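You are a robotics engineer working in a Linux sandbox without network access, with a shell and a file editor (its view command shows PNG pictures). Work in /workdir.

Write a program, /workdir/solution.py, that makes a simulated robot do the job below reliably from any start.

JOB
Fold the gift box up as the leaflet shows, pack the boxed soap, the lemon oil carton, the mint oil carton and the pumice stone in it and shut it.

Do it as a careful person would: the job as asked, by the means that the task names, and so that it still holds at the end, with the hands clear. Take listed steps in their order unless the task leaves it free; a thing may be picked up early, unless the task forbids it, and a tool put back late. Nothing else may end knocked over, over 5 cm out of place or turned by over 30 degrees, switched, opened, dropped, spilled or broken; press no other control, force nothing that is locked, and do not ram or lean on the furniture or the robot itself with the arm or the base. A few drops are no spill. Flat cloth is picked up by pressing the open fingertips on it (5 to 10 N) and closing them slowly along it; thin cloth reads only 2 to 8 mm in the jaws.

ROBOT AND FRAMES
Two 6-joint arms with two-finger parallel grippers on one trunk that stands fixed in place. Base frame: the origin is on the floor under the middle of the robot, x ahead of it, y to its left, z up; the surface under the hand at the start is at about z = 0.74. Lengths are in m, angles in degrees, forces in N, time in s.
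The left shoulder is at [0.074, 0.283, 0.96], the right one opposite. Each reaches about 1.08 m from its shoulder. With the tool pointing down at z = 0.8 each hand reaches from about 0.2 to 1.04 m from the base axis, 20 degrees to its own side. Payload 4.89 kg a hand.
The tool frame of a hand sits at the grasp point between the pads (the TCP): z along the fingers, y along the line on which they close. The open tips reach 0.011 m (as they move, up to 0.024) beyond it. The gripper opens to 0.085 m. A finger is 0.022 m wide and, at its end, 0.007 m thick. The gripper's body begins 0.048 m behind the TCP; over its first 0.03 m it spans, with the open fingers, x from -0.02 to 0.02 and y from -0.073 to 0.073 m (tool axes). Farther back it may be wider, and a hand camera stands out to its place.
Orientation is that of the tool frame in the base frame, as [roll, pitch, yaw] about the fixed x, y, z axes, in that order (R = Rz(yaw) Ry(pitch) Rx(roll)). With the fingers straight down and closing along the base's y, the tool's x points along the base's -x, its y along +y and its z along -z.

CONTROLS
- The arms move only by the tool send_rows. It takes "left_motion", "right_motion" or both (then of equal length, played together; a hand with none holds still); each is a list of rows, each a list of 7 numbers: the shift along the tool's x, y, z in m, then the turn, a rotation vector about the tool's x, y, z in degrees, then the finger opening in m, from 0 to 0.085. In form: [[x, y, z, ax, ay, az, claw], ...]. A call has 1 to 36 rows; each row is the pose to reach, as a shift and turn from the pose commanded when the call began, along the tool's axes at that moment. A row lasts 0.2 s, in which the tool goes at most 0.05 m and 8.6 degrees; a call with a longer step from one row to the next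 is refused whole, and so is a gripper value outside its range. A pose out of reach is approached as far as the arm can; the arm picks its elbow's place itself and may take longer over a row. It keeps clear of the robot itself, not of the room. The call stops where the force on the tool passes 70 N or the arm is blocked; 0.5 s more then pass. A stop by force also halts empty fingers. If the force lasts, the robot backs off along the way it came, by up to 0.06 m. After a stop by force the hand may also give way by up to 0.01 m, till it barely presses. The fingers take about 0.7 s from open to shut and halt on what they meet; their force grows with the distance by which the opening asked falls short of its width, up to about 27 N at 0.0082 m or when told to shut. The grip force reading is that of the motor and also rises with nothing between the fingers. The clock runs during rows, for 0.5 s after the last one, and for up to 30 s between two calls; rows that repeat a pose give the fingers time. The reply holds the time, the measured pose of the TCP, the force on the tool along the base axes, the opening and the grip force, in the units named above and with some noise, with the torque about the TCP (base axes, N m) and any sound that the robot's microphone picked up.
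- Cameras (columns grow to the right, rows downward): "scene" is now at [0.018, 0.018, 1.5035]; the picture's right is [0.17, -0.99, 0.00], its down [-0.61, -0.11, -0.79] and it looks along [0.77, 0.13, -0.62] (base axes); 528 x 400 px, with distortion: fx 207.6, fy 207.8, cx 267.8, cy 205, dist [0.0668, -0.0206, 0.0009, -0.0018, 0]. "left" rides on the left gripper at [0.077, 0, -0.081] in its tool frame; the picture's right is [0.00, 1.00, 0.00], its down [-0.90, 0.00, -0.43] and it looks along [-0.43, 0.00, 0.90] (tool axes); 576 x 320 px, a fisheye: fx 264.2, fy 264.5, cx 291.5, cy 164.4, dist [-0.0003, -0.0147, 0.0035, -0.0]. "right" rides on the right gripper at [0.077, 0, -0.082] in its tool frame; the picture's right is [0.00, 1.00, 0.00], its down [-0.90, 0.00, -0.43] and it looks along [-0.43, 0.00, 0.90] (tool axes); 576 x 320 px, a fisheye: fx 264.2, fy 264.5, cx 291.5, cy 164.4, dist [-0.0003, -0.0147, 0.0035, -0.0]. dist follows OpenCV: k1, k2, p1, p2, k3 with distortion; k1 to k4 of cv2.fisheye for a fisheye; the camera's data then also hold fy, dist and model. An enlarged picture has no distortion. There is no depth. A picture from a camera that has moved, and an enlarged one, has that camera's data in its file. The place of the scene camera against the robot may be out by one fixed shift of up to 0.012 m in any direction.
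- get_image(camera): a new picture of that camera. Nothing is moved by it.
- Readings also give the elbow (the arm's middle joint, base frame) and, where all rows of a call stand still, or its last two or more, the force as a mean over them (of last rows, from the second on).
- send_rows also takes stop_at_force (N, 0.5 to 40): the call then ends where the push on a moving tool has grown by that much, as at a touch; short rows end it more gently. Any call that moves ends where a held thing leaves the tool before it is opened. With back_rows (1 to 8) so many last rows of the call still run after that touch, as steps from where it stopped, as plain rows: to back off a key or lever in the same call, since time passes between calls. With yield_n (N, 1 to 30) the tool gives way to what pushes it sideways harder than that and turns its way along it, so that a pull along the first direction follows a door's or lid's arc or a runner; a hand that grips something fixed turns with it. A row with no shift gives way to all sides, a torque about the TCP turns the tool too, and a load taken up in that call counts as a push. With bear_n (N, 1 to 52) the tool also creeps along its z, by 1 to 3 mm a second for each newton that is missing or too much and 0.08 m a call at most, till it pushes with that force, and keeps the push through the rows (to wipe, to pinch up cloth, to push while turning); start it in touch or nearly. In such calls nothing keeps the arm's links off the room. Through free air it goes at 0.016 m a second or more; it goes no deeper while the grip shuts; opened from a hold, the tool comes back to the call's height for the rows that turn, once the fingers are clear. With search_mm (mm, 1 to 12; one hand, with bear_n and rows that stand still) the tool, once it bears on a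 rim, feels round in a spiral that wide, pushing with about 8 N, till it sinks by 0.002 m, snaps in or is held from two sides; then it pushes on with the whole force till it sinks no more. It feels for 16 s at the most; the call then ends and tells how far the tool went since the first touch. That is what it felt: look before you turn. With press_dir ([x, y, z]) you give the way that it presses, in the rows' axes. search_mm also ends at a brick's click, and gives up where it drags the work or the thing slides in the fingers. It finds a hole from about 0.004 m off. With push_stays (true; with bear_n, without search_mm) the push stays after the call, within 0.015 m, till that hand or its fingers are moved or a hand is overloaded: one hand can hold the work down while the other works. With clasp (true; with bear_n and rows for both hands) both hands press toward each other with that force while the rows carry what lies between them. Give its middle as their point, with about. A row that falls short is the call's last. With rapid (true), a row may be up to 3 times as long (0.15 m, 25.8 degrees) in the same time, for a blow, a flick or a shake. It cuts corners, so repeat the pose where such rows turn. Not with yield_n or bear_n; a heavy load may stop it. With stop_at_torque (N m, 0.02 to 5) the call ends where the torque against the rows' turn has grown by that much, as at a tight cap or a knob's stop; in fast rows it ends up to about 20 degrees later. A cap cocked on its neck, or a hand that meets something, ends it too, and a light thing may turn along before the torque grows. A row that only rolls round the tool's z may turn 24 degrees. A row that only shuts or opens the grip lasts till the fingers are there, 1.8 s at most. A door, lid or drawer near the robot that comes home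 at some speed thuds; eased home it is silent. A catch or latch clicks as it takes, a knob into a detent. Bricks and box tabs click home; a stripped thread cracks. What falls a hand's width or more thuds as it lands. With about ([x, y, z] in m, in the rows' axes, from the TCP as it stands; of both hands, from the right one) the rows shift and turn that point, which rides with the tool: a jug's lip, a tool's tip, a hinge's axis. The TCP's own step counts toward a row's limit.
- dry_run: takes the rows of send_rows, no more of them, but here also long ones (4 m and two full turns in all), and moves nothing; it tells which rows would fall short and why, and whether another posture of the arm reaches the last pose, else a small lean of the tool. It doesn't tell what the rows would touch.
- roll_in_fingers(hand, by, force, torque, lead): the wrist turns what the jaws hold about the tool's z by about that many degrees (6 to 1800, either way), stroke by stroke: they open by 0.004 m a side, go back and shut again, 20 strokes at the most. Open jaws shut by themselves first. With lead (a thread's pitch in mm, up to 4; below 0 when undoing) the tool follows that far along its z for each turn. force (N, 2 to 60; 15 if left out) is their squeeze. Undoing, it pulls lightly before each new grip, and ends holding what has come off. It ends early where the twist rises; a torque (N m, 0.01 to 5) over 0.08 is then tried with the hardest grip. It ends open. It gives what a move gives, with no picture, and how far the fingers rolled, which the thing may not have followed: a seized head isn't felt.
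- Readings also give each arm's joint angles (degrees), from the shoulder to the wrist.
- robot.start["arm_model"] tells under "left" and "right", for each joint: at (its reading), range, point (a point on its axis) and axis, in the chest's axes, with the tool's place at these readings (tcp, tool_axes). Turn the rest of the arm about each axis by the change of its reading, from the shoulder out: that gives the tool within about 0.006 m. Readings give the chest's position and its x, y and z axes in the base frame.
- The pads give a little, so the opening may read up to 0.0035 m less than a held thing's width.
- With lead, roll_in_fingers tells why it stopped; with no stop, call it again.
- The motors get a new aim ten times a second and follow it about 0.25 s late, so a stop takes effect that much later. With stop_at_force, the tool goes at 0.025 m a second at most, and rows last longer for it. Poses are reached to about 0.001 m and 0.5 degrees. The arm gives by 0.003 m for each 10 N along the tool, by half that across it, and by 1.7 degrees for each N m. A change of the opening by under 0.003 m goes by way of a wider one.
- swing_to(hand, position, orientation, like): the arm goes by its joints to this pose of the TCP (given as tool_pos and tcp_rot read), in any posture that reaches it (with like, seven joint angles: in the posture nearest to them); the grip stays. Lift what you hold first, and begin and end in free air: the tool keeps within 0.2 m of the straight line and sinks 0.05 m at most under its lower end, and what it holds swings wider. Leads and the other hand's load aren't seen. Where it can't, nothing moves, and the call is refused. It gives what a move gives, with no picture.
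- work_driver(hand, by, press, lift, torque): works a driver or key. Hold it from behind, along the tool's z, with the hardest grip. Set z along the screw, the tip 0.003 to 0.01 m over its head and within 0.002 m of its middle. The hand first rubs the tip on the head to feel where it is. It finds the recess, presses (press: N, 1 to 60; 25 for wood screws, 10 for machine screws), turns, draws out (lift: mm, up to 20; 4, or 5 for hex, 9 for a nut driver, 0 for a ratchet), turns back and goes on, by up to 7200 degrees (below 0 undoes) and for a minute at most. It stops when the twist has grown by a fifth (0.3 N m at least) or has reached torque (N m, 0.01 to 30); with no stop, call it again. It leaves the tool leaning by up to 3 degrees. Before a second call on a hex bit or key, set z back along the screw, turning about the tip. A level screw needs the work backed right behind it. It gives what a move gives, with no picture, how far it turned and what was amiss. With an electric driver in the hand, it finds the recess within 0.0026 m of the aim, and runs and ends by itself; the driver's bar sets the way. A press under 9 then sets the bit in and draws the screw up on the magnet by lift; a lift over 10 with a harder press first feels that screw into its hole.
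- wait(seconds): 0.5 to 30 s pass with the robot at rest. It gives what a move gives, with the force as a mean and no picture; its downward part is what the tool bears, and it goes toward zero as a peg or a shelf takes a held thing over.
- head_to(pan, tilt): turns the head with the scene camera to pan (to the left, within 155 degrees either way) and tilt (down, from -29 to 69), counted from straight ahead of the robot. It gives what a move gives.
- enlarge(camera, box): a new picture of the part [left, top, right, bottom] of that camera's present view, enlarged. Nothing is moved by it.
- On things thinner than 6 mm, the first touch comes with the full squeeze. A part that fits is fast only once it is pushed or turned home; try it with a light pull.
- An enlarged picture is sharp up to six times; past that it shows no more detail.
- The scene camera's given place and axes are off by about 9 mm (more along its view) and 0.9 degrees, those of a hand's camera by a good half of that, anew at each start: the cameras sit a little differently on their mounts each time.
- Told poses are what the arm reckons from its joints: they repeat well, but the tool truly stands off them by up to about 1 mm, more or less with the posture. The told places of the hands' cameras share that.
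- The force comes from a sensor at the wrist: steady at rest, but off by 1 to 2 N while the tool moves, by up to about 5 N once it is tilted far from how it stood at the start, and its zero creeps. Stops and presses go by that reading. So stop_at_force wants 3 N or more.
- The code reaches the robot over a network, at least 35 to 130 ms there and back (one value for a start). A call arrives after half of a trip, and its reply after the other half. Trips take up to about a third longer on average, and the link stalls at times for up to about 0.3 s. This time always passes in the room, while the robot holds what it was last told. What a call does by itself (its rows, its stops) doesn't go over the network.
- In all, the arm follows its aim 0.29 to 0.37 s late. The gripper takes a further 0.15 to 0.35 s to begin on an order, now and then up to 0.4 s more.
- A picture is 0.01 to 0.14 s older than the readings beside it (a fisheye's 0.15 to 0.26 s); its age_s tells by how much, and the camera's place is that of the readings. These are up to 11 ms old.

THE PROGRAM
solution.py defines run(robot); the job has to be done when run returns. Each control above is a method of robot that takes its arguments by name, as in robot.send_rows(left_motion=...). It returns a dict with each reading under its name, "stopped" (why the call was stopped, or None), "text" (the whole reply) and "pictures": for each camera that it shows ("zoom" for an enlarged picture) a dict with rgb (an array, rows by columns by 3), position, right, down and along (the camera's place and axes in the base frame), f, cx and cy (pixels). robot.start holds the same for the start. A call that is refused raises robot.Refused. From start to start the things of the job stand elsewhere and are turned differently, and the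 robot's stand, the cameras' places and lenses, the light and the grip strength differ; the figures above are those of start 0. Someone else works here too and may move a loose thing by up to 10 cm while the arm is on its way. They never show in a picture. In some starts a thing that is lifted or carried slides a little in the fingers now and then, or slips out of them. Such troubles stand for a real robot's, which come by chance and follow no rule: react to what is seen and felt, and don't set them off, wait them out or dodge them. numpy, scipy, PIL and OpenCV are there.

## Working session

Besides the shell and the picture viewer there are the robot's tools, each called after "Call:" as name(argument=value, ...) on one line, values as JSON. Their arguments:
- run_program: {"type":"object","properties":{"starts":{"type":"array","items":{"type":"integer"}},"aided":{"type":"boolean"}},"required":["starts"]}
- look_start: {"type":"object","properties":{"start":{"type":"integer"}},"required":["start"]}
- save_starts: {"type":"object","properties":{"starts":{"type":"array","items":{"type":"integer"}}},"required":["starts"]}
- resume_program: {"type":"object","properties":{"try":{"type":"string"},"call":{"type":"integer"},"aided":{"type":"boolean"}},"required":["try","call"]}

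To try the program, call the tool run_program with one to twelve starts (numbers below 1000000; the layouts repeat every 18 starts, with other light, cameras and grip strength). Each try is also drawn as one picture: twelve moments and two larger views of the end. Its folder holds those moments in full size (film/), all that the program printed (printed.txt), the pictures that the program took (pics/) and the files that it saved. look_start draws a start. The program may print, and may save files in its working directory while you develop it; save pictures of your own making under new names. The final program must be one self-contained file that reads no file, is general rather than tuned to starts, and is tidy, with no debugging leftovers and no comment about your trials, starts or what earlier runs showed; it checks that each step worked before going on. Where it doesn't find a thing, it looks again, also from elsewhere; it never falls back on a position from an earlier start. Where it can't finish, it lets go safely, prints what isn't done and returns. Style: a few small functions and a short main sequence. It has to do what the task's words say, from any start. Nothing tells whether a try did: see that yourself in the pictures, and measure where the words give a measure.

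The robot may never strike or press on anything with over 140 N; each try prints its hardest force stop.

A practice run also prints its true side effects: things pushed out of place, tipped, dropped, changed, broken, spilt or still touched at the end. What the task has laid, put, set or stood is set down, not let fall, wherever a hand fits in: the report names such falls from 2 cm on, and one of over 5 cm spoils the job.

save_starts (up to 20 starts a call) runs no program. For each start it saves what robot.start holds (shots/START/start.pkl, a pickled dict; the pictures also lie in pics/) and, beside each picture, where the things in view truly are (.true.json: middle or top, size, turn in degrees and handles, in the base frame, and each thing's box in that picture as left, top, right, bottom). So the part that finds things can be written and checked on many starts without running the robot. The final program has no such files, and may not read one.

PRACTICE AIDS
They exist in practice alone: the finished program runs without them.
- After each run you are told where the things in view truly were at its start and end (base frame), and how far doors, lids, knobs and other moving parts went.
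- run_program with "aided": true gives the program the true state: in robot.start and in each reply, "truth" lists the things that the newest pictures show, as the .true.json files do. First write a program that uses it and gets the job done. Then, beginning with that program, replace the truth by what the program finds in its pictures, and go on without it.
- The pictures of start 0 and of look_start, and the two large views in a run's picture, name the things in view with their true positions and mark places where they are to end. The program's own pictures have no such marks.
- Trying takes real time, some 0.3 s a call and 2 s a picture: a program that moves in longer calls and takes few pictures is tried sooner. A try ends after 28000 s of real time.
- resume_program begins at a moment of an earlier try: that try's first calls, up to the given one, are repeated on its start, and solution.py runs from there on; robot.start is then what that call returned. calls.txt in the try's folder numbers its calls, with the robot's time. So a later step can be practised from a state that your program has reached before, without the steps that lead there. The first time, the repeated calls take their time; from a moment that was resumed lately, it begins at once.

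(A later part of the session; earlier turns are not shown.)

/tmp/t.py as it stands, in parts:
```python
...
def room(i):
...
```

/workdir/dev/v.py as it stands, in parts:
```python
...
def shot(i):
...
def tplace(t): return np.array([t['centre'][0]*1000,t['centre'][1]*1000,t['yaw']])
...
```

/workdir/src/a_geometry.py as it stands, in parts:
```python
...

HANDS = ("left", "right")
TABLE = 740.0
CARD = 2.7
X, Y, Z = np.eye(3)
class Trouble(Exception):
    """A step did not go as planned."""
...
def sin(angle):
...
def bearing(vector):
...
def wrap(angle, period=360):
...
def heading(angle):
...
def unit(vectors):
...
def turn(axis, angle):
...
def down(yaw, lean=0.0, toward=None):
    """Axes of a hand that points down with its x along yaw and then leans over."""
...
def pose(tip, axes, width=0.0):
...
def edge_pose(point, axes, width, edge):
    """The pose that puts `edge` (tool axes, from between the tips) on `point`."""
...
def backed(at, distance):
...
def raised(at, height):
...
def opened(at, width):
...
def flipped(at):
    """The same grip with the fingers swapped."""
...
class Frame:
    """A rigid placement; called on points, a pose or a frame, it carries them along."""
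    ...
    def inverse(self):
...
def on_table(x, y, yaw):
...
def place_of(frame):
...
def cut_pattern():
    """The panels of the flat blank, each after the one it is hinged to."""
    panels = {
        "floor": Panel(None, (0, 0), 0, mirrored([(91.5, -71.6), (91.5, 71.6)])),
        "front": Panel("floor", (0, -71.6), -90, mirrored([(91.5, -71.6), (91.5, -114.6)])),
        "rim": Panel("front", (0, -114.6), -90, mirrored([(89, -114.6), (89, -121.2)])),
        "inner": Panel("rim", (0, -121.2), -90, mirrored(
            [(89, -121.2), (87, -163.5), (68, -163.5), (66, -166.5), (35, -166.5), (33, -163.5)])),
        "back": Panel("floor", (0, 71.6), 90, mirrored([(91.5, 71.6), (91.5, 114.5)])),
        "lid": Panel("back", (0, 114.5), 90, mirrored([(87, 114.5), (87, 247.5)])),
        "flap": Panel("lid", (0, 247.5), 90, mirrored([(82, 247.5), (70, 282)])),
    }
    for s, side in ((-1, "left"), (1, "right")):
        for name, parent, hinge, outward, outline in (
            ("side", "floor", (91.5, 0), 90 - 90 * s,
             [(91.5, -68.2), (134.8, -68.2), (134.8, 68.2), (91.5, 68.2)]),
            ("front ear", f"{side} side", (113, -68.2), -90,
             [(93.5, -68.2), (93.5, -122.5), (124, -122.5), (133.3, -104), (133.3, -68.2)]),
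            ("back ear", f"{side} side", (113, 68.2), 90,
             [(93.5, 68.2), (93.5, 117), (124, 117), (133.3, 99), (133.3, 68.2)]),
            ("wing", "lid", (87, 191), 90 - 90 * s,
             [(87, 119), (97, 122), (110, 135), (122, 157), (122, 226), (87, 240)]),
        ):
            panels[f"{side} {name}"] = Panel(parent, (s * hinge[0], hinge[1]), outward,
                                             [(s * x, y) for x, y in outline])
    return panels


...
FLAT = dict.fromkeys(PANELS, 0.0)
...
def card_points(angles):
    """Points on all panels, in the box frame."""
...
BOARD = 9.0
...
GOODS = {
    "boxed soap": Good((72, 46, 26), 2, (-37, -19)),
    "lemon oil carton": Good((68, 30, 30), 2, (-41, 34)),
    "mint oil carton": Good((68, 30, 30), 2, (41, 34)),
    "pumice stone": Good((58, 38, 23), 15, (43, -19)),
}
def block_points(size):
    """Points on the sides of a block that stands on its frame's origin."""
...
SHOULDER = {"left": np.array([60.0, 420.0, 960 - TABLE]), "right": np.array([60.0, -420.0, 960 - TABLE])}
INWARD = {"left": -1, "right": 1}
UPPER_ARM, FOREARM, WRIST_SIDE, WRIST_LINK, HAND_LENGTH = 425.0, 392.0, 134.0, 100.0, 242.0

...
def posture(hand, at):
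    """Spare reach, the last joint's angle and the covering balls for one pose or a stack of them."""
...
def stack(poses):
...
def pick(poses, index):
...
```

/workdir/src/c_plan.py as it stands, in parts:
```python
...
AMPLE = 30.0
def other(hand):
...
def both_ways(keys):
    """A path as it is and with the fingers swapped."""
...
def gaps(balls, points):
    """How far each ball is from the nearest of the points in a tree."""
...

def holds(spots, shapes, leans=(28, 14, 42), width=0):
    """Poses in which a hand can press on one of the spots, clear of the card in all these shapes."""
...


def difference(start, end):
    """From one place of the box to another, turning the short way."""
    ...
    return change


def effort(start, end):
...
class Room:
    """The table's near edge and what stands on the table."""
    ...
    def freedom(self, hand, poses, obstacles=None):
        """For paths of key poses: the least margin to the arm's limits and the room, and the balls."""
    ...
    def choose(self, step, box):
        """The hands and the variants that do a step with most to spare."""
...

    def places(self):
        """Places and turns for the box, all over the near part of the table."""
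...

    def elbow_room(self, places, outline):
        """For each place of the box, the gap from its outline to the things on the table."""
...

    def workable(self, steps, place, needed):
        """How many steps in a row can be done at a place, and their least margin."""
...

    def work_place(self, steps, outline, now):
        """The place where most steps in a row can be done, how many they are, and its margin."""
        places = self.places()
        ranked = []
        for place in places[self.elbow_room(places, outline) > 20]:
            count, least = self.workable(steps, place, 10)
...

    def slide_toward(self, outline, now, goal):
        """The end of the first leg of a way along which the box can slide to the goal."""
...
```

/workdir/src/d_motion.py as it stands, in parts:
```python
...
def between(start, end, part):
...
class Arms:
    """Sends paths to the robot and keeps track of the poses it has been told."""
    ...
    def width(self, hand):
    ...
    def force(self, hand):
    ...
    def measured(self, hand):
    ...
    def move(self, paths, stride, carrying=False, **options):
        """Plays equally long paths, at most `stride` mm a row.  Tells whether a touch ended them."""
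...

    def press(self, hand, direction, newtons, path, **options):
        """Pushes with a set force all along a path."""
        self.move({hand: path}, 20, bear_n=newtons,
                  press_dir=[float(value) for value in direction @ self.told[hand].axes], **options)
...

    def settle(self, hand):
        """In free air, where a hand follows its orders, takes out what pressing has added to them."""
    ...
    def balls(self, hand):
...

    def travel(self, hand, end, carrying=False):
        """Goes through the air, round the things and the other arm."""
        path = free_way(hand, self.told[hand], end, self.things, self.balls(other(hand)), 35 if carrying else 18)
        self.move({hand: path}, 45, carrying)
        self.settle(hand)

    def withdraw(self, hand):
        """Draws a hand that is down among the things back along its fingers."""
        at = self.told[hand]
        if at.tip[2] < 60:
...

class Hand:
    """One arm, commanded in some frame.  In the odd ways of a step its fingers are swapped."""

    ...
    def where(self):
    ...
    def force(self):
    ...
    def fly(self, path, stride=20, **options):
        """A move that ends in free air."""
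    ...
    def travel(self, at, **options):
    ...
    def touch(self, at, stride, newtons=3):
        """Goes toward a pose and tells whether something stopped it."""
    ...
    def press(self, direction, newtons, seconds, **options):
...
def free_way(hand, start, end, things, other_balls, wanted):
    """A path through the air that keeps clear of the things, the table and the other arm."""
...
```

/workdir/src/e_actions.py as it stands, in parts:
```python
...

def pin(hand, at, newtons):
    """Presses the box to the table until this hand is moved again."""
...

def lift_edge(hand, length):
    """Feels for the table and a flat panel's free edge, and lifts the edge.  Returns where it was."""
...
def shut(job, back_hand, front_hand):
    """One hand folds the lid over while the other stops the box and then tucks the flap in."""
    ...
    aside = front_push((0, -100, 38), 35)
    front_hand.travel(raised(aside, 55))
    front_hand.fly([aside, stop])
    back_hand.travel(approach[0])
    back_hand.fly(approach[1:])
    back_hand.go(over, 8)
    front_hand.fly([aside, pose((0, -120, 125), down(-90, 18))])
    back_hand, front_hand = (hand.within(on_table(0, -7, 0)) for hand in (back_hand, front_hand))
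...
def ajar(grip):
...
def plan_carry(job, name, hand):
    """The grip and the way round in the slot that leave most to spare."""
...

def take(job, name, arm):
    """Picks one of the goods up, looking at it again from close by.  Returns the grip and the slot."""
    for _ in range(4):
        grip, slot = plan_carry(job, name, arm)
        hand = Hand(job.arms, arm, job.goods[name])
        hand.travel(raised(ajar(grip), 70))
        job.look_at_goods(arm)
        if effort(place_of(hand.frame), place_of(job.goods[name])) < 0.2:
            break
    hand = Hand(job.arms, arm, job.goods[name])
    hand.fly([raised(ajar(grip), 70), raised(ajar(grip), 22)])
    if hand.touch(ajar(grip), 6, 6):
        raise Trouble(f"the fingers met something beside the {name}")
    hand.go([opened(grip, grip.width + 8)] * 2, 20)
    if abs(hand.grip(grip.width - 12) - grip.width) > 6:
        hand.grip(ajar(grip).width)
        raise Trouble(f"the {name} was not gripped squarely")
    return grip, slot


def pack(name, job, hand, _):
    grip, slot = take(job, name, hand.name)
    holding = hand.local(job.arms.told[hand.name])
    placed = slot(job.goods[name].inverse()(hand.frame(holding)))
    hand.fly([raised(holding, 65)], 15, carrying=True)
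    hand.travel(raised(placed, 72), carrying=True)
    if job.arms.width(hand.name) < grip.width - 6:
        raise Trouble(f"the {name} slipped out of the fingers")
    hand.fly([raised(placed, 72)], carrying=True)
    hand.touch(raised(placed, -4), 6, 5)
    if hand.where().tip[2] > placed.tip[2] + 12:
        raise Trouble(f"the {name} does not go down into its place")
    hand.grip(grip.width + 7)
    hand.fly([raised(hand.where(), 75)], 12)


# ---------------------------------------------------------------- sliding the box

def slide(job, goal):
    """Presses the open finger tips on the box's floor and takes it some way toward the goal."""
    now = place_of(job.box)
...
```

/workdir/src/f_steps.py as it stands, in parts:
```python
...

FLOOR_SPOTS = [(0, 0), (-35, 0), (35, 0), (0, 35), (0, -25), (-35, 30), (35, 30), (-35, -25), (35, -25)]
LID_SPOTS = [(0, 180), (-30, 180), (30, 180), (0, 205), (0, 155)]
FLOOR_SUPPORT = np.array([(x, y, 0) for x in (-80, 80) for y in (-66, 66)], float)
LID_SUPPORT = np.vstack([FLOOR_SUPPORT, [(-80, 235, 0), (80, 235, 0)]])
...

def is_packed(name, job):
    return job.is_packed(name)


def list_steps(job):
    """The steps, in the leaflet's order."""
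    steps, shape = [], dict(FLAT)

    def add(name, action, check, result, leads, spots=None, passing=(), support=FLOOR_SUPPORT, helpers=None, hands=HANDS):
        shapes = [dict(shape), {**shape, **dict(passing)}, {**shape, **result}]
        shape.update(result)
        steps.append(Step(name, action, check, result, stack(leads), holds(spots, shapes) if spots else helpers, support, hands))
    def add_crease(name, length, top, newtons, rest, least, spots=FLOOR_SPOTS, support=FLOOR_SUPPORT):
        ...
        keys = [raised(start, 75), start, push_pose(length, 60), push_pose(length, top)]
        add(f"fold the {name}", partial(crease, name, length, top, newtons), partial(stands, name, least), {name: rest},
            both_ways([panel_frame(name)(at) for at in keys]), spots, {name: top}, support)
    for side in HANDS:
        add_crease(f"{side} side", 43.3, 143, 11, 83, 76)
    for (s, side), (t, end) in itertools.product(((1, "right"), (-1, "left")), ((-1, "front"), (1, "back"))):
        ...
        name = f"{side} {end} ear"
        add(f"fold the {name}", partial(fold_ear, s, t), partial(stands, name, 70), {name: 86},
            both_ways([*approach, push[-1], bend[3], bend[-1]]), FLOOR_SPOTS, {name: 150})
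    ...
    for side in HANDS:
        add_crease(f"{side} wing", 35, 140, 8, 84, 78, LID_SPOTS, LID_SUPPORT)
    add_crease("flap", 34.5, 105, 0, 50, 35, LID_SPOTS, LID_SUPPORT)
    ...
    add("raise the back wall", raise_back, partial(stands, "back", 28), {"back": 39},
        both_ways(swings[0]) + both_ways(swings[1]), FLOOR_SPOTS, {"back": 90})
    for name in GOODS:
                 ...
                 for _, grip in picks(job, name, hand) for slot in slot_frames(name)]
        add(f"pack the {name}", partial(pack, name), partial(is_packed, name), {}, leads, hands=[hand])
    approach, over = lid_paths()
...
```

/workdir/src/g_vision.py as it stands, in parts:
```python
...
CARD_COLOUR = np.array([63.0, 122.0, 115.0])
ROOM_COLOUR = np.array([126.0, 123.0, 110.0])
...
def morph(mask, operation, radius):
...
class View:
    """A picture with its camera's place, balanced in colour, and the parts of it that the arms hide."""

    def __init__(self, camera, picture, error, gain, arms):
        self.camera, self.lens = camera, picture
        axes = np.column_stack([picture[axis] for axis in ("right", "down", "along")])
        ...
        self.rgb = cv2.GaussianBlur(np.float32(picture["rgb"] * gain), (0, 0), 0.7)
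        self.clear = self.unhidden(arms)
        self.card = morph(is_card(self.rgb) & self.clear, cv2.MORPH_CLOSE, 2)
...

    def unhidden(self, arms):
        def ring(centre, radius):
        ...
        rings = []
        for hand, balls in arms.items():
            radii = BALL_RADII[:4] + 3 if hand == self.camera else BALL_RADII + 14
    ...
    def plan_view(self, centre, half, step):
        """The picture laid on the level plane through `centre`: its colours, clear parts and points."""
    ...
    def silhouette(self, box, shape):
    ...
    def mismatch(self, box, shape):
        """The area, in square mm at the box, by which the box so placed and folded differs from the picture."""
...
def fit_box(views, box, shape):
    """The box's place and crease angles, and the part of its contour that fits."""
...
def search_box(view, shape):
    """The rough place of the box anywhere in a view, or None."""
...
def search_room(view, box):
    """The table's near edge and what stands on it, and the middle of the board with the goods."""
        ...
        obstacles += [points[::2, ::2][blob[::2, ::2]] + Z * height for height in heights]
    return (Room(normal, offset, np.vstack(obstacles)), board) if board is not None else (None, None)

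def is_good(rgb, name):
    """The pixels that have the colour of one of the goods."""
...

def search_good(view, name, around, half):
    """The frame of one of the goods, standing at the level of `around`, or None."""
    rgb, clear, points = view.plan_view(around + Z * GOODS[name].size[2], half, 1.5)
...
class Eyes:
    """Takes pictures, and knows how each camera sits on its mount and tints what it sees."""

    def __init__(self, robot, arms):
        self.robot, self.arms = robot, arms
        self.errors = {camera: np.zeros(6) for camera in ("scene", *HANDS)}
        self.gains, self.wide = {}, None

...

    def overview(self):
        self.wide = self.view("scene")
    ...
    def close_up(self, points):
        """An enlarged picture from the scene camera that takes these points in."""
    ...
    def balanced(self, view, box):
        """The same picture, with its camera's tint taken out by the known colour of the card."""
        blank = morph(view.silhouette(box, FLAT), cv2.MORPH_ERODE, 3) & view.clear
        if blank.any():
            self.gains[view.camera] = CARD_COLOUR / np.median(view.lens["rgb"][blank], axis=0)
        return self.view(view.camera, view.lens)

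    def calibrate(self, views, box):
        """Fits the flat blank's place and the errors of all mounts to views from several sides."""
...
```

View /workdir/dev/o.png

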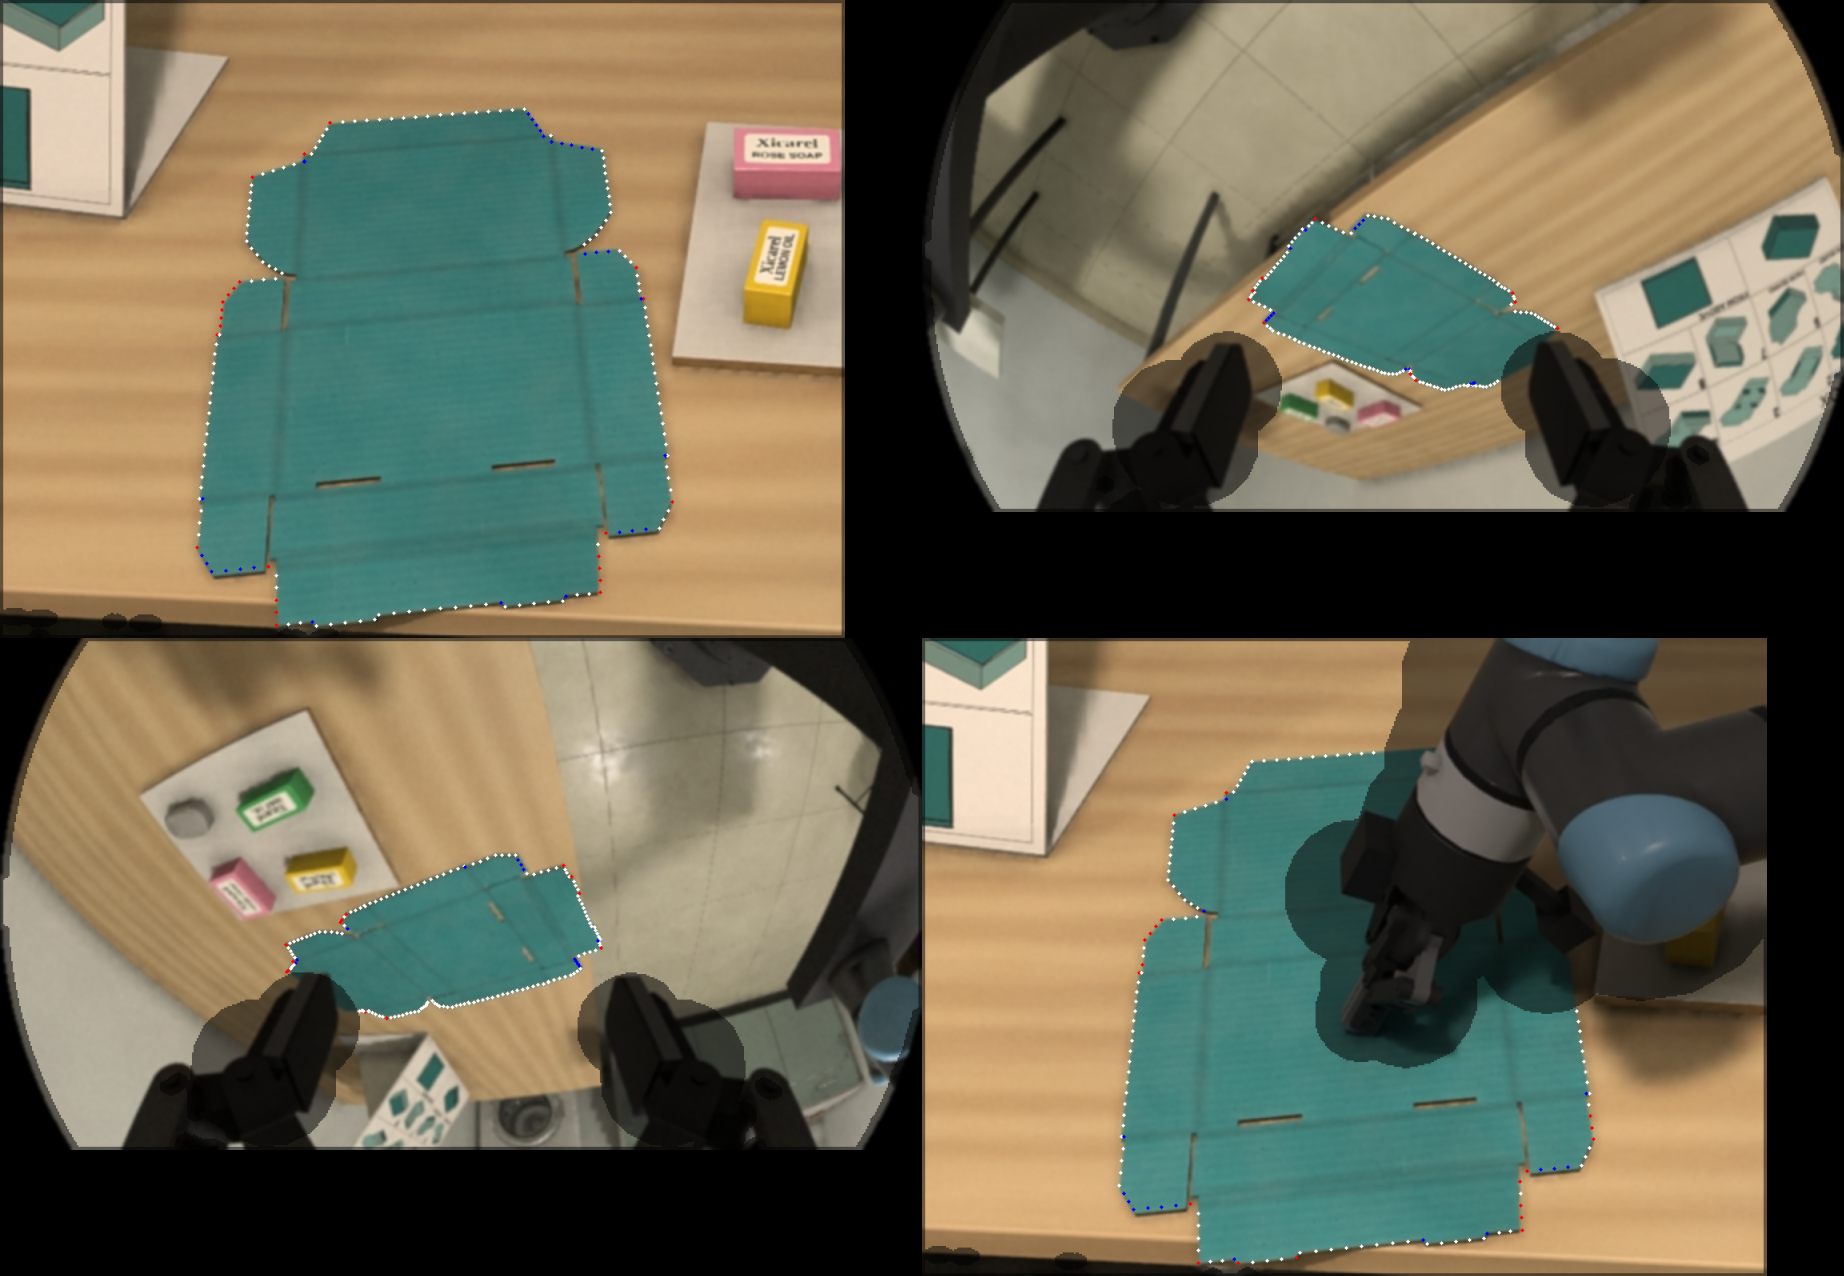

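```bash
cd /workdir; grep -h "^grip\|^shut w" runs/03*/printed.txt runs/029*/printed.txt | cut -c1-60 | head -5
python3 - <<'E'
p='src/a_geometry.py'; s=open(p).read()
s=s.replace("(93.5, -122.5), (124, -122.5), (133.3, -104)","(93.5, -124.5), (125, -124.5), (133.3, -106)")
s=s.replace("[(89, -121.2), (87, -163.5),","[(87.5, -121.2), (85.5, -163.5),")
s=s.replace('HANDS = ("left", "right")\n','HANDS = ("left", "right")\nSIDES = {"left": -1, "right": 1}\n')
s=s.replace('for s, side in ((-1, "left"), (1, "right")):','for side, s in SIDES.items():')
s=s.replace('INWARD = {"left": -1, "right": 1}\n','').replace("INWARD[","SIDES[")
open(p,'w').write(s)

p='src/c_plan.py'; s=open(p).read()
old=s[s.index("def holds("):s.index("def difference")]
s=s.replace(old,'''def holds(spots, shapes):
    """Poses in which a hand can press on one of the spots, clear of the card in all these shapes."""
    poses = [edge_pose(spot, down(toward, lean), 0, (FINGER_HALF, 0, 0))
             for lean in (28, 14, 42) for spot in spots for toward in range(0, 360, 30)]
    poses = stack([way for at in poses for way in (at, flipped(at))])
    card = np.vstack([card_points(shape) for shape in shapes])
    clear = gaps(posture("left", poses).balls[:, :14], cKDTree(card[card[:, 2] > spots[0][2] + 5])).min(1) > 2
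    return pick(poses, (clear, None))


''')
old=s[s.index("    def workable"):s.index("    def slide_toward")]
s=s.replace(old,'''    def margins(self, steps, place, needed):
        """The margins of as many steps in a row as can be done at a place."""
        margins = (self.choose(step, on_table(*place)).margin for step in steps)
        return list(itertools.takewhile(lambda margin: margin >= needed, margins))

    def work_place(self, steps, outline, now):
        """The place where most steps in a row can be done, and their margins there."""
        places = self.places(outline)
        best = (0, -np.inf, None, [])
        for place in places[np.argsort(effort(now, places))]:
            needed = best[1] + effort(now, place)
            if not best[0] or self.margins(steps[best[0]:][:1], place, 10) or (
                    needed < AMPLE and self.margins(steps[best[0] - 1:][:1], place, needed)):
                margins = self.margins(steps, place, 10)
                score = (len(margins), min(margins, default=-np.inf) - effort(now, place))
                if score > best[:2]:
                    best = (*score, place, margins)
        if not best[0]:
            raise Trouble("there is no place within reach for it")
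        return best[2:]

''')
s=s.replace('''        places = self.places()
        places = places[self.elbow_room(places, outline) > 20]
        places = places[effort''','''        places = self.places(outline)
        places = places[effort''')
old=s[s.index("    def places("):s.index("    def elbow_room")]
s=s.replace(old,'''    def places(self, outline):
        """Places and turns for the box, all over the free near part of the table."""
        along = np.cross(Z, self.normal)
        spots = [self.normal * (self.offset + depth) + along * shift
                 for depth in range(80, 260, 20) for shift in range(-500, 501, 25)]
        places = np.array([(*spot[:2], yaw) for spot in spots for yaw in range(-180, 180, 15)
                           if all(np.hypot(*(spot - SHOULDER[hand])[:2]) < 1120 for hand in HANDS)])
        return places[self.elbow_room(places, outline) > 20]

''')
s=s.replace("def difference(start, end):","def difference(start, end):")
open(p,'w').write(s)

p='src/d_motion.py'; s=open(p).read()
old=s[s.index("    def travel(self, hand, end"):s.index("class Hand:")]
s=s.replace(old,'''    def travel(self, hand, end, carrying=False):
        """Draws a hand back from among the things, then goes round them and the other arm."""
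        start = backed(self.told[hand], 75) if self.told[hand].tip[2] < 60 else self.told[hand]
        path = free_way(hand, start, end, self.things, self.balls(other(hand)), 35 if carrying else 18)
        self.move({hand: [between(self.told[hand], start, 0.3), start] + path}, 45, carrying)
        self.settle(hand)


''')
open(p,'w').write(s)

p='src/e_actions.py'; s=open(p).read()
old=s[s.index("def pin("):s.index("def lift_edge")]
s=s.replace(old,'''def pin(job, hand, at, newtons):
    """Presses the box to the table until this hand is moved again."""
    hand.travel(backed(raised(at, 6), 75))
    job.confirm()
    if hand.touch(raised(at, 6), 8, 5):
        raise Trouble("the hand met something on its way down")
    hand.press(-Z, newtons, 1, push_stays=True)


''')
s=s.replace("    back_hand.travel(approach[0])\n","    back_hand.travel(approach[0])\n    job.confirm()\n    front_hand.fly([aside, stop])\n").replace("    front_hand.travel(raised(aside, 55))\n    front_hand.fly([aside, stop])\n","    front_hand.travel(raised(aside, 55))\n")
old=s[s.index("def take("):]
s=s.replace(old,'''def take(job, name, arm):
    """Grips one of the goods, looking at it again from close by.  Returns the grip and the slot."""
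    for _ in range(4):
        grip, slot = plan_carry(job, name, arm)
        expected = job.goods[name]
        job.arms.travel(arm, expected(raised(ajar(grip), 70)))
        if not job.find_good(name, job.eyes.view(arm), 130):
            job.stand_back(arm)
            job.search_goods([name])
        elif effort(place_of(expected), place_of(job.goods[name])) < 0.4:
            break
    else:
        raise Trouble(f"the {name} is not where it was seen")
    hand = Hand(job.arms, arm, job.goods[name])
    hand.fly([raised(ajar(grip), 65), raised(ajar(grip), 24)])
    if hand.touch(ajar(grip), 6, 6):
        raise Trouble(f"the fingers met something beside the {name}")
    if abs(hand.grip(grip.width - 12) - grip.width) > 6:
        hand.grip(ajar(grip).width)
        raise Trouble(f"the {name} was not gripped squarely")
    return grip, slot


def pack(name, job, hand, _):
    """Carries one of the goods to its slot and sets it down by touch."""
    grip, slot = take(job, name, hand.name)
    holding = job.goods[name].inverse()(job.arms.told[hand.name])
    hand.frame, hand.flip = job.goods[name], False
    hand.fly([raised(holding, 70)], 15, carrying=True)
    for _ in range(3):
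        hand.frame = job.box(slot)
        hand.travel(raised(holding, 72), carrying=True)
        if job.glance():
            break
    if job.arms.width(hand.name) < grip.width - 6:
        raise Trouble(f"the {name} slipped out of the fingers")
    hand.frame = job.box(slot)
    hand.fly([raised(holding, 60)], carrying=True)
    hand.touch(raised(holding, -4), 6, 5)
    if hand.where().tip[2] > holding.tip[2] + 12:
        raise Trouble(f"the {name} does not go down into its place")
    hand.grip(grip.width + 7)
    hand.fly([raised(hand.where(), 80)], 12)
    job.goods[name] = hand.frame


# ---------------------------------------------------------------- sliding the box

def handles(shape):
    """Poses that pinch a side wall, or, while both lie flat, press on one with open fingers."""
    standing = [s for side, s in SIDES.items() if shape[f"{side} side"] > 60]
    if not standing:
        return [pose((112 * s, 0, CARD + 11 * sin(lean)), down(toward + spin, lean, toward), 82)
                for lean in (0, 15, 30) for s in SIDES.values() for toward in (0, 180) for spin in (0, 180)]
    poses = [pose((92.5 * s, 0, 33 - lean / 8), down(toward + spin, lean, toward), 0)
             for lean in (0, 15, 30, 45) for s in standing for toward in (90, 270) for spin in (0, 180)]
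    clear = gaps(posture("left", stack(poses)).balls[:, 4:14], cKDTree(card_points(shape))).min(1) > 2
    return list(itertools.compress(poses, clear))


def plan_slide(job, goal):
    """The hand and the handle that take the box farthest toward the goal, and its frames on the way."""
    now, ways = place_of(job.box), handles(job.shape)
    change = difference(now, goal)
    if ways[0].width:
        change /= max(1, np.hypot(*change[:2]) / 120, abs(change[2]) / 45)
    for part in (1, 0.7, 0.45, 0.25):
        count = int(part * max(np.hypot(*change[:2]) / 10, abs(change[2]) / 3)) + 2
        frames = [on_table(*now + share * change) for share in np.linspace(0, part, count)]
        paths = stack([stack([frame(at) for frame in frames]) for at in ways])
        supported = job.room.depth(paths.tip).min(1) > (50 if ways[0].width else -20)
        margin, hand, way = max((margin, hand, -way) for hand in HANDS
                                for way, margin in enumerate(job.room.freedom(hand, paths)[0]) if supported[way] or not way)
        if margin > 4 and supported[-way]:
            return hand, ways[-way], frames
    raise Trouble("no hand can slide the box there")


def slide(job, goal):
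    name, handle, frames = plan_slide(job, goal)
    hand = Hand(job.arms, name, job.box)
    if handle.width:
        pin(job, hand, handle, 10)
        path = [frame(hand.where()) for frame in frames]
        job.arms.press(name, -Z, 10, path, 5)
    else:
        hand.travel(backed(opened(handle, 24), 65))
        job.confirm()
        hand.fly([opened(handle, 24)], 12)
        hand.grip(0)
        job.arms.move({name: [frame(handle) for frame in frames]}, 12)
        hand.grip(24)
    job.box = frames[-1]
    job.stand_back(name)
''')
s=s.replace("max((margin, hand, -way) for hand in HANDS\n                                for way, margin in enumerate(job.room.freedom(hand, paths)[0]) if supported[way] or not way)","max((margin * supported[way], hand, -way) for hand in HANDS\n                                for way, margin in enumerate(job.room.freedom(hand, paths)[0].clip(0)))").replace("if margin > 4 and supported[-way]:","if margin > 4:")
open(p,'w').write(s)

p='src/d_motion.py'; s=open(p).read()
s=s.replace("def press(self, hand, direction, newtons, path, **options):","def press(self, hand, direction, newtons, path, stride=20, **options):").replace("self.move({hand: path}, 20, bear_n","self.move({hand: path}, stride, bear_n")
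open(p,'w').write(s)

p='src/f_steps.py'; s=open(p).read()
old=s[s.index("FLOOR_SPOTS ="):s.index("FLOOR_SUPPORT =")]
s=s.replace(old,'''FLOOR_SPOTS = [(x, y, CARD) for x in (0, -35, 35) for y in (0, 32, -25)]
LID_SPOTS = [(x, y, CARD) for x, y in ((0, 180), (-30, 180), (30, 180), (0, 205), (0, 155))]
RIM_SPOTS = [(x, -68, 46) for x in (0, -50, 50)]
''')
s=s.replace("both_ways(swings[0]) + both_ways(swings[1]), FLOOR_SPOTS","both_ways(swings[0]) + both_ways(swings[1]), RIM_SPOTS")
s=s.replace('''def is_packed(name, job):
    return job.is_packed(name)


''','').replace("partial(is_packed, name)","partial(is_packed, name)")
s=s.replace('''def list_steps(job):''','''def is_packed(name, job):
    """Whether one of the goods shows inside the box's walls."""
    for view in job.views:
        rgb, clear, points = view.plan_view(job.box.origin + Z * (CARD + GOODS[name].size[2]), 130, 1.5)
        inside = (abs(job.box.inverse()(points)[..., :2]) < [84, 60]).all(-1)
        if np.sum(is_good(rgb, name) & clear & inside) > 150:
            return True
    return False


def list_steps(job):''')
s=s.replace("143, 11, 83, 76)","143, 11, 83, 72)").replace("140, 8, 84, 78,","140, 8, 84, 72,").replace('partial(stands, name, 70)','partial(stands, name, 65)')
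open(p,'w').write(s)

p='src/g_vision.py'; s=open(p).read()
s=s.replace('''def search_good(view, name, around, half):
    """The frame of one of the goods, standing at the level of `around`, or None."""''','''def search_good(view, name, around, half):
    """The frame of one of the goods that stands near `around` and at its level, or None."""''')
open(p,'w').write(s)
E
cat > src/h_main.py <<'E'


# ---------------------------------------------------------------- the job

class Job:
    """The arms, the cameras and all that is known of the room, the box and the goods."""

    def __init__(self, robot):
        self.robot, self.arms = robot, Arms(robot)
        self.eyes = Eyes(robot, self.arms)
        self.room = self.box = None
        self.shape, self.goods, self.views = dict(FLAT), {}, []

    def survey(self):
        """Finds the blank, the table and the goods, turning the head to other sides if need be."""
        pan, tilt = self.robot.start["head pan, tilt"]
        for attempt, swing in enumerate((0, 0, -25, 25, -55, 55)):
            if attempt:
                self.robot.head_to(pan=pan + swing, tilt=(tilt + 42) / 2)
            for hand in HANDS:
                side = (pan + swing) / 2 - 54 * SIDES[hand]
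                self.arms.travel(hand, pose(680 * heading(side) + 290 * Z, down(180), 85))
            try:
                return self.take_stock()
            except Trouble as trouble:
                print(f"survey: {trouble}")
        raise Trouble("the things of the job were not found")

    def take_stock(self):
        """Looks at the blank from several sides, which also tells how the cameras sit."""
        eyes = self.eyes
        wide = eyes.overview()
        self.box = search_box(wide, FLAT)
        if not self.box:
            raise Trouble("the blank is not in sight")
        wide = eyes.balanced(wide, self.box)
        self.room, board = search_room(wide, self.box)
        views = [eyes.close_up(self.box(card_points(FLAT)))]
        goods_view = eyes.close_up(board + 150 * np.array([X, -X, Y, -Y]))
        near = min(HANDS, key=lambda hand: np.linalg.norm(self.box.origin - SHOULDER[hand]))
        for hand in (near, other(near)):
            self.note_things()
            if hand == near:
                inward = bearing(self.box.origin) + 100 * SIDES[hand]
                self.arms.travel(hand, pose(self.box((0, 40, 215)) + 50 * heading(inward), down(inward), 85))
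                views.append(eyes.balanced(eyes.view(hand), self.box))
            self.stand_back(hand)
            views.append(eyes.balanced(eyes.view(hand), self.box))
        self.box, fitting = eyes.calibrate(views, self.box)
        if fitting < 0.85:
            raise Trouble("the views of the blank disagree")
        eyes.wide = eyes.renewed(wide)
        self.room, board = search_room(eyes.wide, self.box)
        self.goods = {name: Frame(board) for name in GOODS}
        self.search_goods([name for name in GOODS if not self.find_good(name, eyes.renewed(goods_view), 170)])

    def goods_points(self, but=None):
        return np.vstack([np.empty((0, 3))] + [frame(block_points(GOODS[name].size))
                                               for name, frame in self.goods.items() if name != but])

    def note_things(self):
        card = self.box(card_points(self.shape))
        self.arms.things = cKDTree(np.vstack([self.room.obstacles.data, card, self.goods_points()]))

    def stand_back(self, *hands):
        """Takes hands to where they hide nothing and their cameras see the box."""
        self.note_things()
        for hand in hands:
            ahead = unit(self.box.origin)
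            offset = -120 * ahead - 300 * SIDES[hand] * np.cross(Z, ahead)
            self.arms.travel(hand, pose(self.box.origin + offset + 270 * Z, down(bearing(offset), 18), 85))

    def look(self, before=None):
        """With the hands clear, finds the box and how far its creases have come from the angles `before`."""
        before = before or {}
        shapes = [{**self.shape, **{name: angle + part * (self.shape[name] - angle) for name, angle in before.items()}}
                  for part in ((1, 0.5, 0) if before else (1,))]
        outline = np.vstack([card_points(shape) for shape in shapes])
        hand_views = [self.eyes.view(hand) for hand in HANDS]
        for attempt in range(4):
            self.views = [self.eyes.close_up(self.box(outline)), *hand_views]
            fits = [fit_box(self.views, self.box, shape) for shape in shapes]
            scores = [sum(view.mismatch(box, shape) for view in self.views) + 150 * index
                      for index, (box, shape, _) in enumerate(fits)]
            box, shape, fitting = fits[np.argmin(scores)]
            if fitting > 0.72:
                self.box = box
                self.shape.update({name: shape[name] for name in before})
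                return self.note_things()
            self.box = search_box(self.eyes.overview(), shapes[attempt % len(shapes)]) or self.box
        raise Trouble("the box is not to be made out")

    def glance(self):
        """With a hand over the box, tells whether it still stands where it did; if not, notes where it went."""
        view = self.eyes.close_up(self.box(card_points(self.shape)))
        box, _, fitting = fit_box([view], self.box, self.shape)
        if fitting > 0.6 and np.hypot(*(box.origin - self.box.origin)[:2]) < 5:
            return True
        if fitting <= 0.6:
            box = search_box(self.eyes.overview(), self.shape)
        if not box:
            return not view.clear[view.silhouette(self.box, self.shape)].mean() > 0.5
        self.box = box
        self.note_things()
        return False

    def confirm(self):
        if not self.glance():
            raise Trouble("the box is no longer where it stood")

    def find_good(self, name, view, half):
        """Looks for one of the goods round its last known place, on the board or off it."""
        last = self.goods[name]
        frame = search_good(view, name, last.origin, half)
        if frame:
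            level = BOARD if self.room.ground.query(frame.origin[:2])[0] < 9 else 0
            frame = search_good(view, name, frame.origin * [1, 1, 0] + Z * level, 75)
        if frame:
            yaw = place_of(last)[2]
            self.goods[name] = Frame(frame.origin, turn(Z, yaw + wrap(place_of(frame)[2] - yaw, 180)))
            self.note_things()
        return bool(frame)

    def search_goods(self, names):
        """Looks farther afield for goods, with each camera in turn."""
        for name in names:
            around = self.goods[name].origin + np.array([X, -X, Y, -Y])[:, None] * [[180], [380]]
            views = [partial(self.eyes.close_up, around[:, 0]), partial(self.eyes.close_up, around[:, 1]),
                     *(partial(self.eyes.view, hand) for hand in HANDS)]
            if not any(self.find_good(name, view(), 450) for view in views):
                raise Trouble(f"the {name} is not in sight")

    def make_room(self, steps):
        """Slides the box, where need be, to a place at which the next steps can be done."""
        if self.room.margins(steps[:1], place_of(self.box), 6):
            return
        outline = card_points(self.shape)
        goal, margins = self.room.work_place(steps, outline, place_of(self.box))
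        for _ in range(6):
            slide(self, self.room.slide_toward(outline, place_of(self.box), goal))
            self.look()
            if len(self.room.margins(steps, place_of(self.box), min(15, min(margins) - 4))) >= len(margins):
                return
            if effort(place_of(self.box), goal) < 0.1:
                return

    def attempt(self, step):
        choice = self.room.choose(step, self.box)
        if choice.margin <= 0:
            raise Trouble("it is out of reach")
        lead = Hand(self.arms, choice.hand, self.box, choice.lead)
        helper = Hand(self.arms, other(choice.hand), self.box)
        if step.helpers is not None and step.helpers.tip.shape[1] == 1:
            pin(self, helper, pick(step.helpers, (choice.helper, 0)), 22)
        else:
            helper.flip = choice.helper == 1
        step.action(self, lead, helper)
        self.shape.update(step.result)
        self.stand_back(lead.name, *[helper.name] * (step.helpers is not None))

    def do_next(self, steps):
        """Does the first of the steps, and again until it is seen to have worked."""
        step = steps[0]
        for _ in range(4):
            before = {name: self.shape[name] for name in step.result}
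            try:
                self.make_room(steps)
                self.attempt(step)
            except Trouble as trouble:
                print(f"{step.name}: {trouble}")
                self.stand_back(*HANDS)
                self.shape.update(step.result)
            self.look(before)
            if step.check(self):
                return
        raise Trouble(f"could not {step.name}")


def run(robot):
    job, steps = Job(robot), []
    try:
        job.survey()
        steps = list_steps(job)
        while steps:
            job.do_next(steps)
            steps.pop(0)
        print("The box is folded, packed and shut.")
    except (Trouble, robot.Refused) as trouble:
        print(f"Stopped: {trouble}.  Not done:", ", ".join(step.name for step in steps) or "everything")
E
python3 - <<'E'
p='/workdir/src/g_vision.py'; s=open(p).read()
s=s.replace('''    return (Room(normal, offset, np.vstack(obstacles)), board) if board is not None else (None, None)''','''    if board is None:
        raise Trouble("the board with the goods is not in sight")
    return Room(normal, offset, np.vstack(obstacles)), board + Z * BOARD''')
s=s.replace('''    def __init__(self, camera, picture, error, gain, arms):
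        self.camera, self.lens = camera, picture''','''    def __init__(self, camera, picture, error, gain, arms):
        self.camera, self.lens, self.arms = camera, picture, arms''').replace("self.unhidden(arms)","self.unhidden()").replace("def unhidden(self, arms):","def unhidden(self):").replace("for hand, balls in arms.items():","for hand, balls in self.arms.items():")
s=s.replace('''        return self.view(view.camera, view.lens)
''','''        return self.renewed(view)
''')
s=s.replace('''    def overview(self):''','''    def renewed(self, view):
        """The same picture, with what has been learnt of its camera since."""
        return View(view.camera, view.lens, self.errors[view.camera], self.gains.get(view.camera, 1), view.arms)

    def overview(self):''')
s=s.replace('''        blank = morph(view.silhouette(box, FLAT), cv2.MORPH_ERODE, 3) & view.clear
        if blank.any():''','''        blank = morph(view.silhouette(box, FLAT), cv2.MORPH_ERODE, 3) & view.clear
        if blank.any() and view.camera not in self.gains:''')
s=s.replace('''        self.errors = {camera: np.zeros(6) for camera in ("scene", *HANDS)}
        self.gains, self.wide = {}, None''','''        self.errors = dict.fromkeys(("scene", *HANDS), np.zeros(6))
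        self.gains, self.wide = {}, None''')
open(p,'w').write(s)
E
cat > dev/trace.py <<'E'

def _trace():
    import pickle, time, traceback, os
    G=globals(); T={}; fresh={}; N=[0]; t0=time.time(); J=[]; LIMIT=G.get('LIMIT',1900); MAXFAIL=G.get('MAXFAIL',3); fails=[0]
    TN={'front':'front wall','rim':'wall top','inner':'inner wall','back':'back wall','lid':'lid','flap':'lid flap'}
    for s in HANDS: TN.update({f'{s} side':f'{s} side',f'{s} front ear':f'{s} front ear',f'{s} back ear':f'{s} back ear',f'{s} wing':f'{s} lid wing'})
    ab=lambda n:''.join(w[0] for w in n.split()) if ' ' in n else n[:3]
    tp=lambda t:np.array([t['centre'][0]*1000,t['centre'][1]*1000,t['yaw']])
    log=open('log.txt','w'); f=lambda a:' '.join('%.1f'%x for x in a)
    def P(*a): print(*a,file=log,flush=True)
    G['P']=P
    def say(*a): P('!!',*a); print(*a) if 'Stopped' in str(a) or 'The box is' in str(a) else 0
    class Proxy:
        def __init__(s,r): s.r,s.start,s.Refused=r,r.start,r.Refused
        def __getattr__(s,k):
            def call(**a):
                if time.time()-t0>LIMIT: P('TIME LIMIT'); raise SystemExit
                r=getattr(s.r,k)(**a); N[0]+=1
                for t in r.get('truth',[]): T[t['name']]=fresh[t['name']]=t
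                if k=='send_rows':
                    h=[h for h in HANDS if h+'_motion' in a]
                    if J and J[0].box:
                        A=J[0].arms; old=A.reply; A.reply=r; B=J[0].box
                        P(f"     #{N[0]} {r['t']:.0f}s n{len(a[h[0]+'_motion'])}",*[f"{x[0]} {f(B.inverse()(A.measured(x).tip))} w{A.width(x):.1f} F {f(A.force(x)@B.axes)}" for x in h],(r['stopped'] or '')[:110],r.get('heard') or '',
                          ' '.join(f"{ab(n)}={t['now']:.0f}" for n in J[1:] and J[1].result or () for t in r.get('truth',[]) if t['name']=='gift box '+TN[n])); A.reply=old
                return r
            return call
    def wrap_(cls,name,after=None,before=None):
        o=getattr(cls,name)
        def w(self,*a,**k):
            if before: before(self,*a)
            r=o(self,*a,**k)
            if after: after(self,r,*a)
            return r
        setattr(cls,name,w)
    def err(box): return f(difference(tp(T['gift box']),place_of(box))) if 'gift box' in T else ''
    def dump(tag,job,views,**k):
        pickle.dump(dict(views=[(v.camera,v.lens,v.arms) for v in views],errors=job.eyes.errors,gains=job.eyes.gains,box=place_of(job.box),shape=dict(job.shape),truth=dict(T),**k),open(f'{N[0]:03d}_{tag}.pkl','wb'))
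    def state(job):
        return dict(errors=job.eyes.errors,gains=job.eyes.gains,box=place_of(job.box),shape=dict(job.shape),wide=(job.eyes.wide.lens,job.eyes.wide.arms),room=(job.room.normal[:2],job.room.offset,np.array(job.room.obstacles.data)),goods={n:(g.origin,g.axes) for n,g in job.goods.items()},widths={h:job.arms.told[h].width for h in HANDS})
    def looked(job,r,*a):
        P(f"  look #{N[0]} at",f(place_of(job.box)),'err',err(job.box),'fit %.2f'%fit_box(job.views,job.box,job.shape)[2],' '.join(f"{ab(n)}={x:.0f}/{fresh.get('gift box '+TN[n],{}).get('now',np.nan):.0f}" for n,x in job.shape.items() if abs(x)>2))
        dump('look',job,job.views,before=a[0] if a else None); fresh.clear()
    wrap_(Job,'look',looked)
    wrap_(Job,'glance',lambda job,r:P('  glance',r,'err',err(job.box)))
    def good(job,r,name,view,half):
        d=difference(tp(T[name]),place_of(job.goods[name])) if name in T else np.zeros(3); d[2]=wrap(d[2],180)
        P('  good',name,view.camera,r,'err',f(d),'z',job.goods[name].origin[2]); dump('good',job,[view],name=name,at=job.goods[name].origin)
    wrap_(Job,'find_good',good)
    def cal(e,r,views,box): P('  calibrated err',err(r[0]),'fit %.2f'%r[1],{k:f(v) for k,v in e.errors.items()}); dump('cal',J[0],views+[e.wide])
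    wrap_(Eyes,'calibrate',cal)
    wrap_(Job,'survey',before=lambda job:J.append(job),after=lambda job,r:P('  room',round(bearing(job.room.normal)),round(job.room.offset),len(job.room.obstacles.data)))
    def att(job,step):
        c=job.room.choose(step,job.box); h=''; J[1:]=[step]
        if c.helper is not None:
            z=-step.helpers.axes[c.helper,0][:,2]; h=f'{f(step.helpers.tip[c.helper,0,:2])} to {bearing(z):.0f} lean {np.degrees(np.arccos(z[2])):.0f}'
        P(f'== #{N[0]} real {time.time()-t0:.0f} cpu {time.process_time():.0f}',step.name,'%.0f'%c.margin,c.hand,c.lead,h)
        pickle.dump(dict(state(job),step=step.name),open(f'{N[0]:03d}_state.pkl','wb'))
        if G.get('STOP_AT') and step.name.startswith(G['STOP_AT']): raise SystemExit
        fails[0]+=J[2:3]==[] and last[0]==step.name; last[0]=step.name
        if fails[0]>MAXFAIL: P('TOO MANY FAILS'); raise SystemExit
    last=[None]; wrap_(Job,'attempt',before=att)
    wrap_(Room,'work_place',lambda room,r,*a:P(f'  goal cpu {time.process_time():.0f}',f(r[0]),np.round(r[1])))
    ps=plan_slide
    def plan(job,goal):
        r=ps(job,goal); P('  slide',r[0],f(r[1].tip),'toward',f(goal),'to',f(place_of(r[2][-1]))); return r
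    G['plan_slide']=plan
    real_print=print
    def pr(*a,**k):
        if k: return real_print(*a,**k)
        P('!!',*a); real_print(str(' '.join(map(str,a)))[:110])
    G['print']=pr
    r0=run
    def run_(robot):
        try: r0(Proxy(robot))
        except SystemExit: pass
        except Exception: P(traceback.format_exc()); real_print(traceback.format_exc()[-400:])
        real_print('last:',last[0],'real %.0f'%(time.time()-t0))
    G['run']=run_
_trace()
E
cat > /tmp/t4.py <<'E'
exec(open('/workdir/dev/v.py').read())
for i in map(int,sys.argv[1:]):
    s,T,A=shot(i); balls={h:A.balls(h) for h in HANDS}; P=s['pictures']['scene']
    v=View('scene',P,np.zeros(6),ROOM_COLOUR/np.median(P['rgb'],(0,1)),balls); box=search_box(v,FLAT)
    v=View('scene',P,np.zeros(6),CARD_COLOUR/np.median(P['rgb'][v.silhouette(box,FLAT)&v.card],0),balls)
    class R: start=s
    job=Job(R); job.box=box; job.room,board=search_room(v,box); job.goods={n:on_table(*tplace(T[n]))(Frame(Z*9)) for n in GOODS}
    steps=list_steps(job); print('start',i,place_of(box))
    while steps:
        t=time.time(); now=place_of(job.box); m=job.room.margins(steps,now,6)
        if not m:
            outline=card_points(job.shape); goal,m=job.room.work_place(steps,outline,now)
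            for k in range(6):
                via=job.room.slide_toward(outline,place_of(job.box),goal); h,at,fr=plan_slide(job,via); job.box=fr[-1]; print('     slide',h,at.tip,via,place_of(job.box))
                if effort(place_of(job.box),goal)<.05: break
        print('  ',place_of(job.box),'%.1fs'%(time.time()-t),[(x.name.replace('fold the ',''),round(y),job.room.choose(x,job.box).hand[0]) for x,y in zip(steps,m)])
        for x in steps[:len(m)]: job.shape.update(x.result)
        steps=steps[len(m):]
E
python3 /tmp/t4.py 13 3 10 17 2>&1 | tail -60
```

```text
grip 2.7 33.3 FW=89 IW=90 LBE=85 LFE=90 LLW=90 LF=91 RBE=87 
grip 2.7 FW=89 IW=93 LBE=86 LFE=90 LLW=90 LF=73 RBE=87 RS=90
shut w 9.2 FW=90 IW=109 LBE=86 LFE=90 LS=88 RBE=87 RFE=90 RS
start 13 [731.4 200.9 -79.8]
   [731.4 200.9 -79.8] 0.0s [('left side', 30, 'l')]
     slide right [-92.5   0.   29.2] [673.6 237.3   0. ] [673.6 237.3   0. ]
   [673.6 237.3   0. ] 13.2s [('right side', 30, 'l'), ('right front ear', 15, 'l'), ('right back ear', 30, 'l'), ('left front ear', 30, 'r'), ('left back ear', 30, 'l'), ('front', 30, 'r'), ('roll the inner wall in', 29, 'r'), ('left wing', 12, 'l'), ('right wing', 24, 'l'), ('flap', 24, 'l'), ('raise the back wall', 30, 'l'), ('pack the boxed soap', 30, 'r'), ('pack the lemon oil carton', 30, 'l'), ('pack the mint oil carton', 30, 'r'), ('pack the pumice stone', 30, 'r'), ('shut the box', 30, 'l')]
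start 3 [833.5 242.8  27.2]
   [833.5 242.8  27.2] 0.0s [('left side', 30, 'r')]
     slide left [-92.5   0.   33. ] [762.  260.5  90. ] [762.  260.5  90. ]
   [762.  260.5  90. ] 7.4s [('right side', 30, 'l'), ('right front ear', 30, 'l'), ('right back ear', 30, 'l'), ('left front ear', 11, 'l'), ('left back ear', 26, 'r')]
     slide left [-92.5   0.   33. ] [781.  335.7 165. ] [781.  335.7 165. ]
   [781.  335.7 165. ] 3.1s [('front', 30, 'l'), ('roll the inner wall in', 28, 'l')]
     slide left [92.5  0.  33. ] [922.  262.7  90. ] [922.  262.7  90. ]
   [922.  262.7  90. ] 3.4s [('left wing', 30, 'r'), ('right wing', 30, 'l'), ('flap', 30, 'l')]
     slide left [92.5  0.  33. ] [783.7 135.7   0. ] [783.7 135.7   0. ]
   [783.7 135.7   0. ] 2.5s [('raise the back wall', 30, 'l'), ('pack the boxed soap', 30, 'r'), ('pack the lemon oil carton', 30, 'r'), ('pack the mint oil carton', 30, 'r'), ('pack the pumice stone', 30, 'r'), ('shut the box', 30, 'l')]
start 10 [806.4 237.2  -0.9]
   [806.4 237.2  -0.9] 0.0s [('left side', 30, 'l')]
     slide left [-92.5   0.   33. ] [701.4 225.  -90. ] [701.4 225.  -90. ]
   [701.4 225.  -90. ] 9.0s [('right side', 30, 'r'), ('right front ear', 30, 'r'), ('right back ear', 30, 'l'), ('left front ear', 30, 'l'), ('left back ear', 30, 'l'), ('front', 30, 'l'), ('roll the inner wall in', 15, 'l'), ('left wing', 24, 'l')]
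     slide right [-92.5   0.   27.4] [721.4 200.    0. ] [721.4 200.    0. ]
   [721.4 200.    0. ] 4.5s [('right wing', 17, 'l'), ('flap', 26, 'l'), ('raise the back wall', 30, 'l'), ('pack the boxed soap', 30, 'r'), ('pack the lemon oil carton', 30, 'r'), ('pack the mint oil carton', 30, 'r'), ('pack the pumice stone', 30, 'r'), ('shut the box', 30, 'l')]
start 17 [739.4 324.6  26.8]
   [739.4 324.6  26.8] 0.0s [('left side', 30, 'r')]
     slide right [-92.5   0.   29.2] [680.9 212.1 -75. ] [680.9 212.1 -75. ]
   [680.9 212.1 -75. ] 8.7s [('right side', 24, 'l'), ('right front ear', 30, 'r'), ('right back ear', 29, 'l'), ('left front ear', 30, 'l'), ('left back ear', 30, 'l'), ('front', 30, 'l'), ('roll the inner wall in', 29, 'r'), ('left wing', 15, 'l')]
     slide right [-92.5   0.   31.1] [680.9 212.1   0. ] [680.9 212.1   0. ]
   [680.9 212.1   0. ] 2.6s [('right wing', 30, 'l'), ('flap', 30, 'l'), ('raise the back wall', 30, 'l'), ('pack the boxed soap', 30, 'r'), ('pack the lemon oil carton', 30, 'r'), ('pack the mint oil carton', 30, 'r'), ('pack the pumice stone', 30, 'r'), ('shut the box', 30, 'l')]
```

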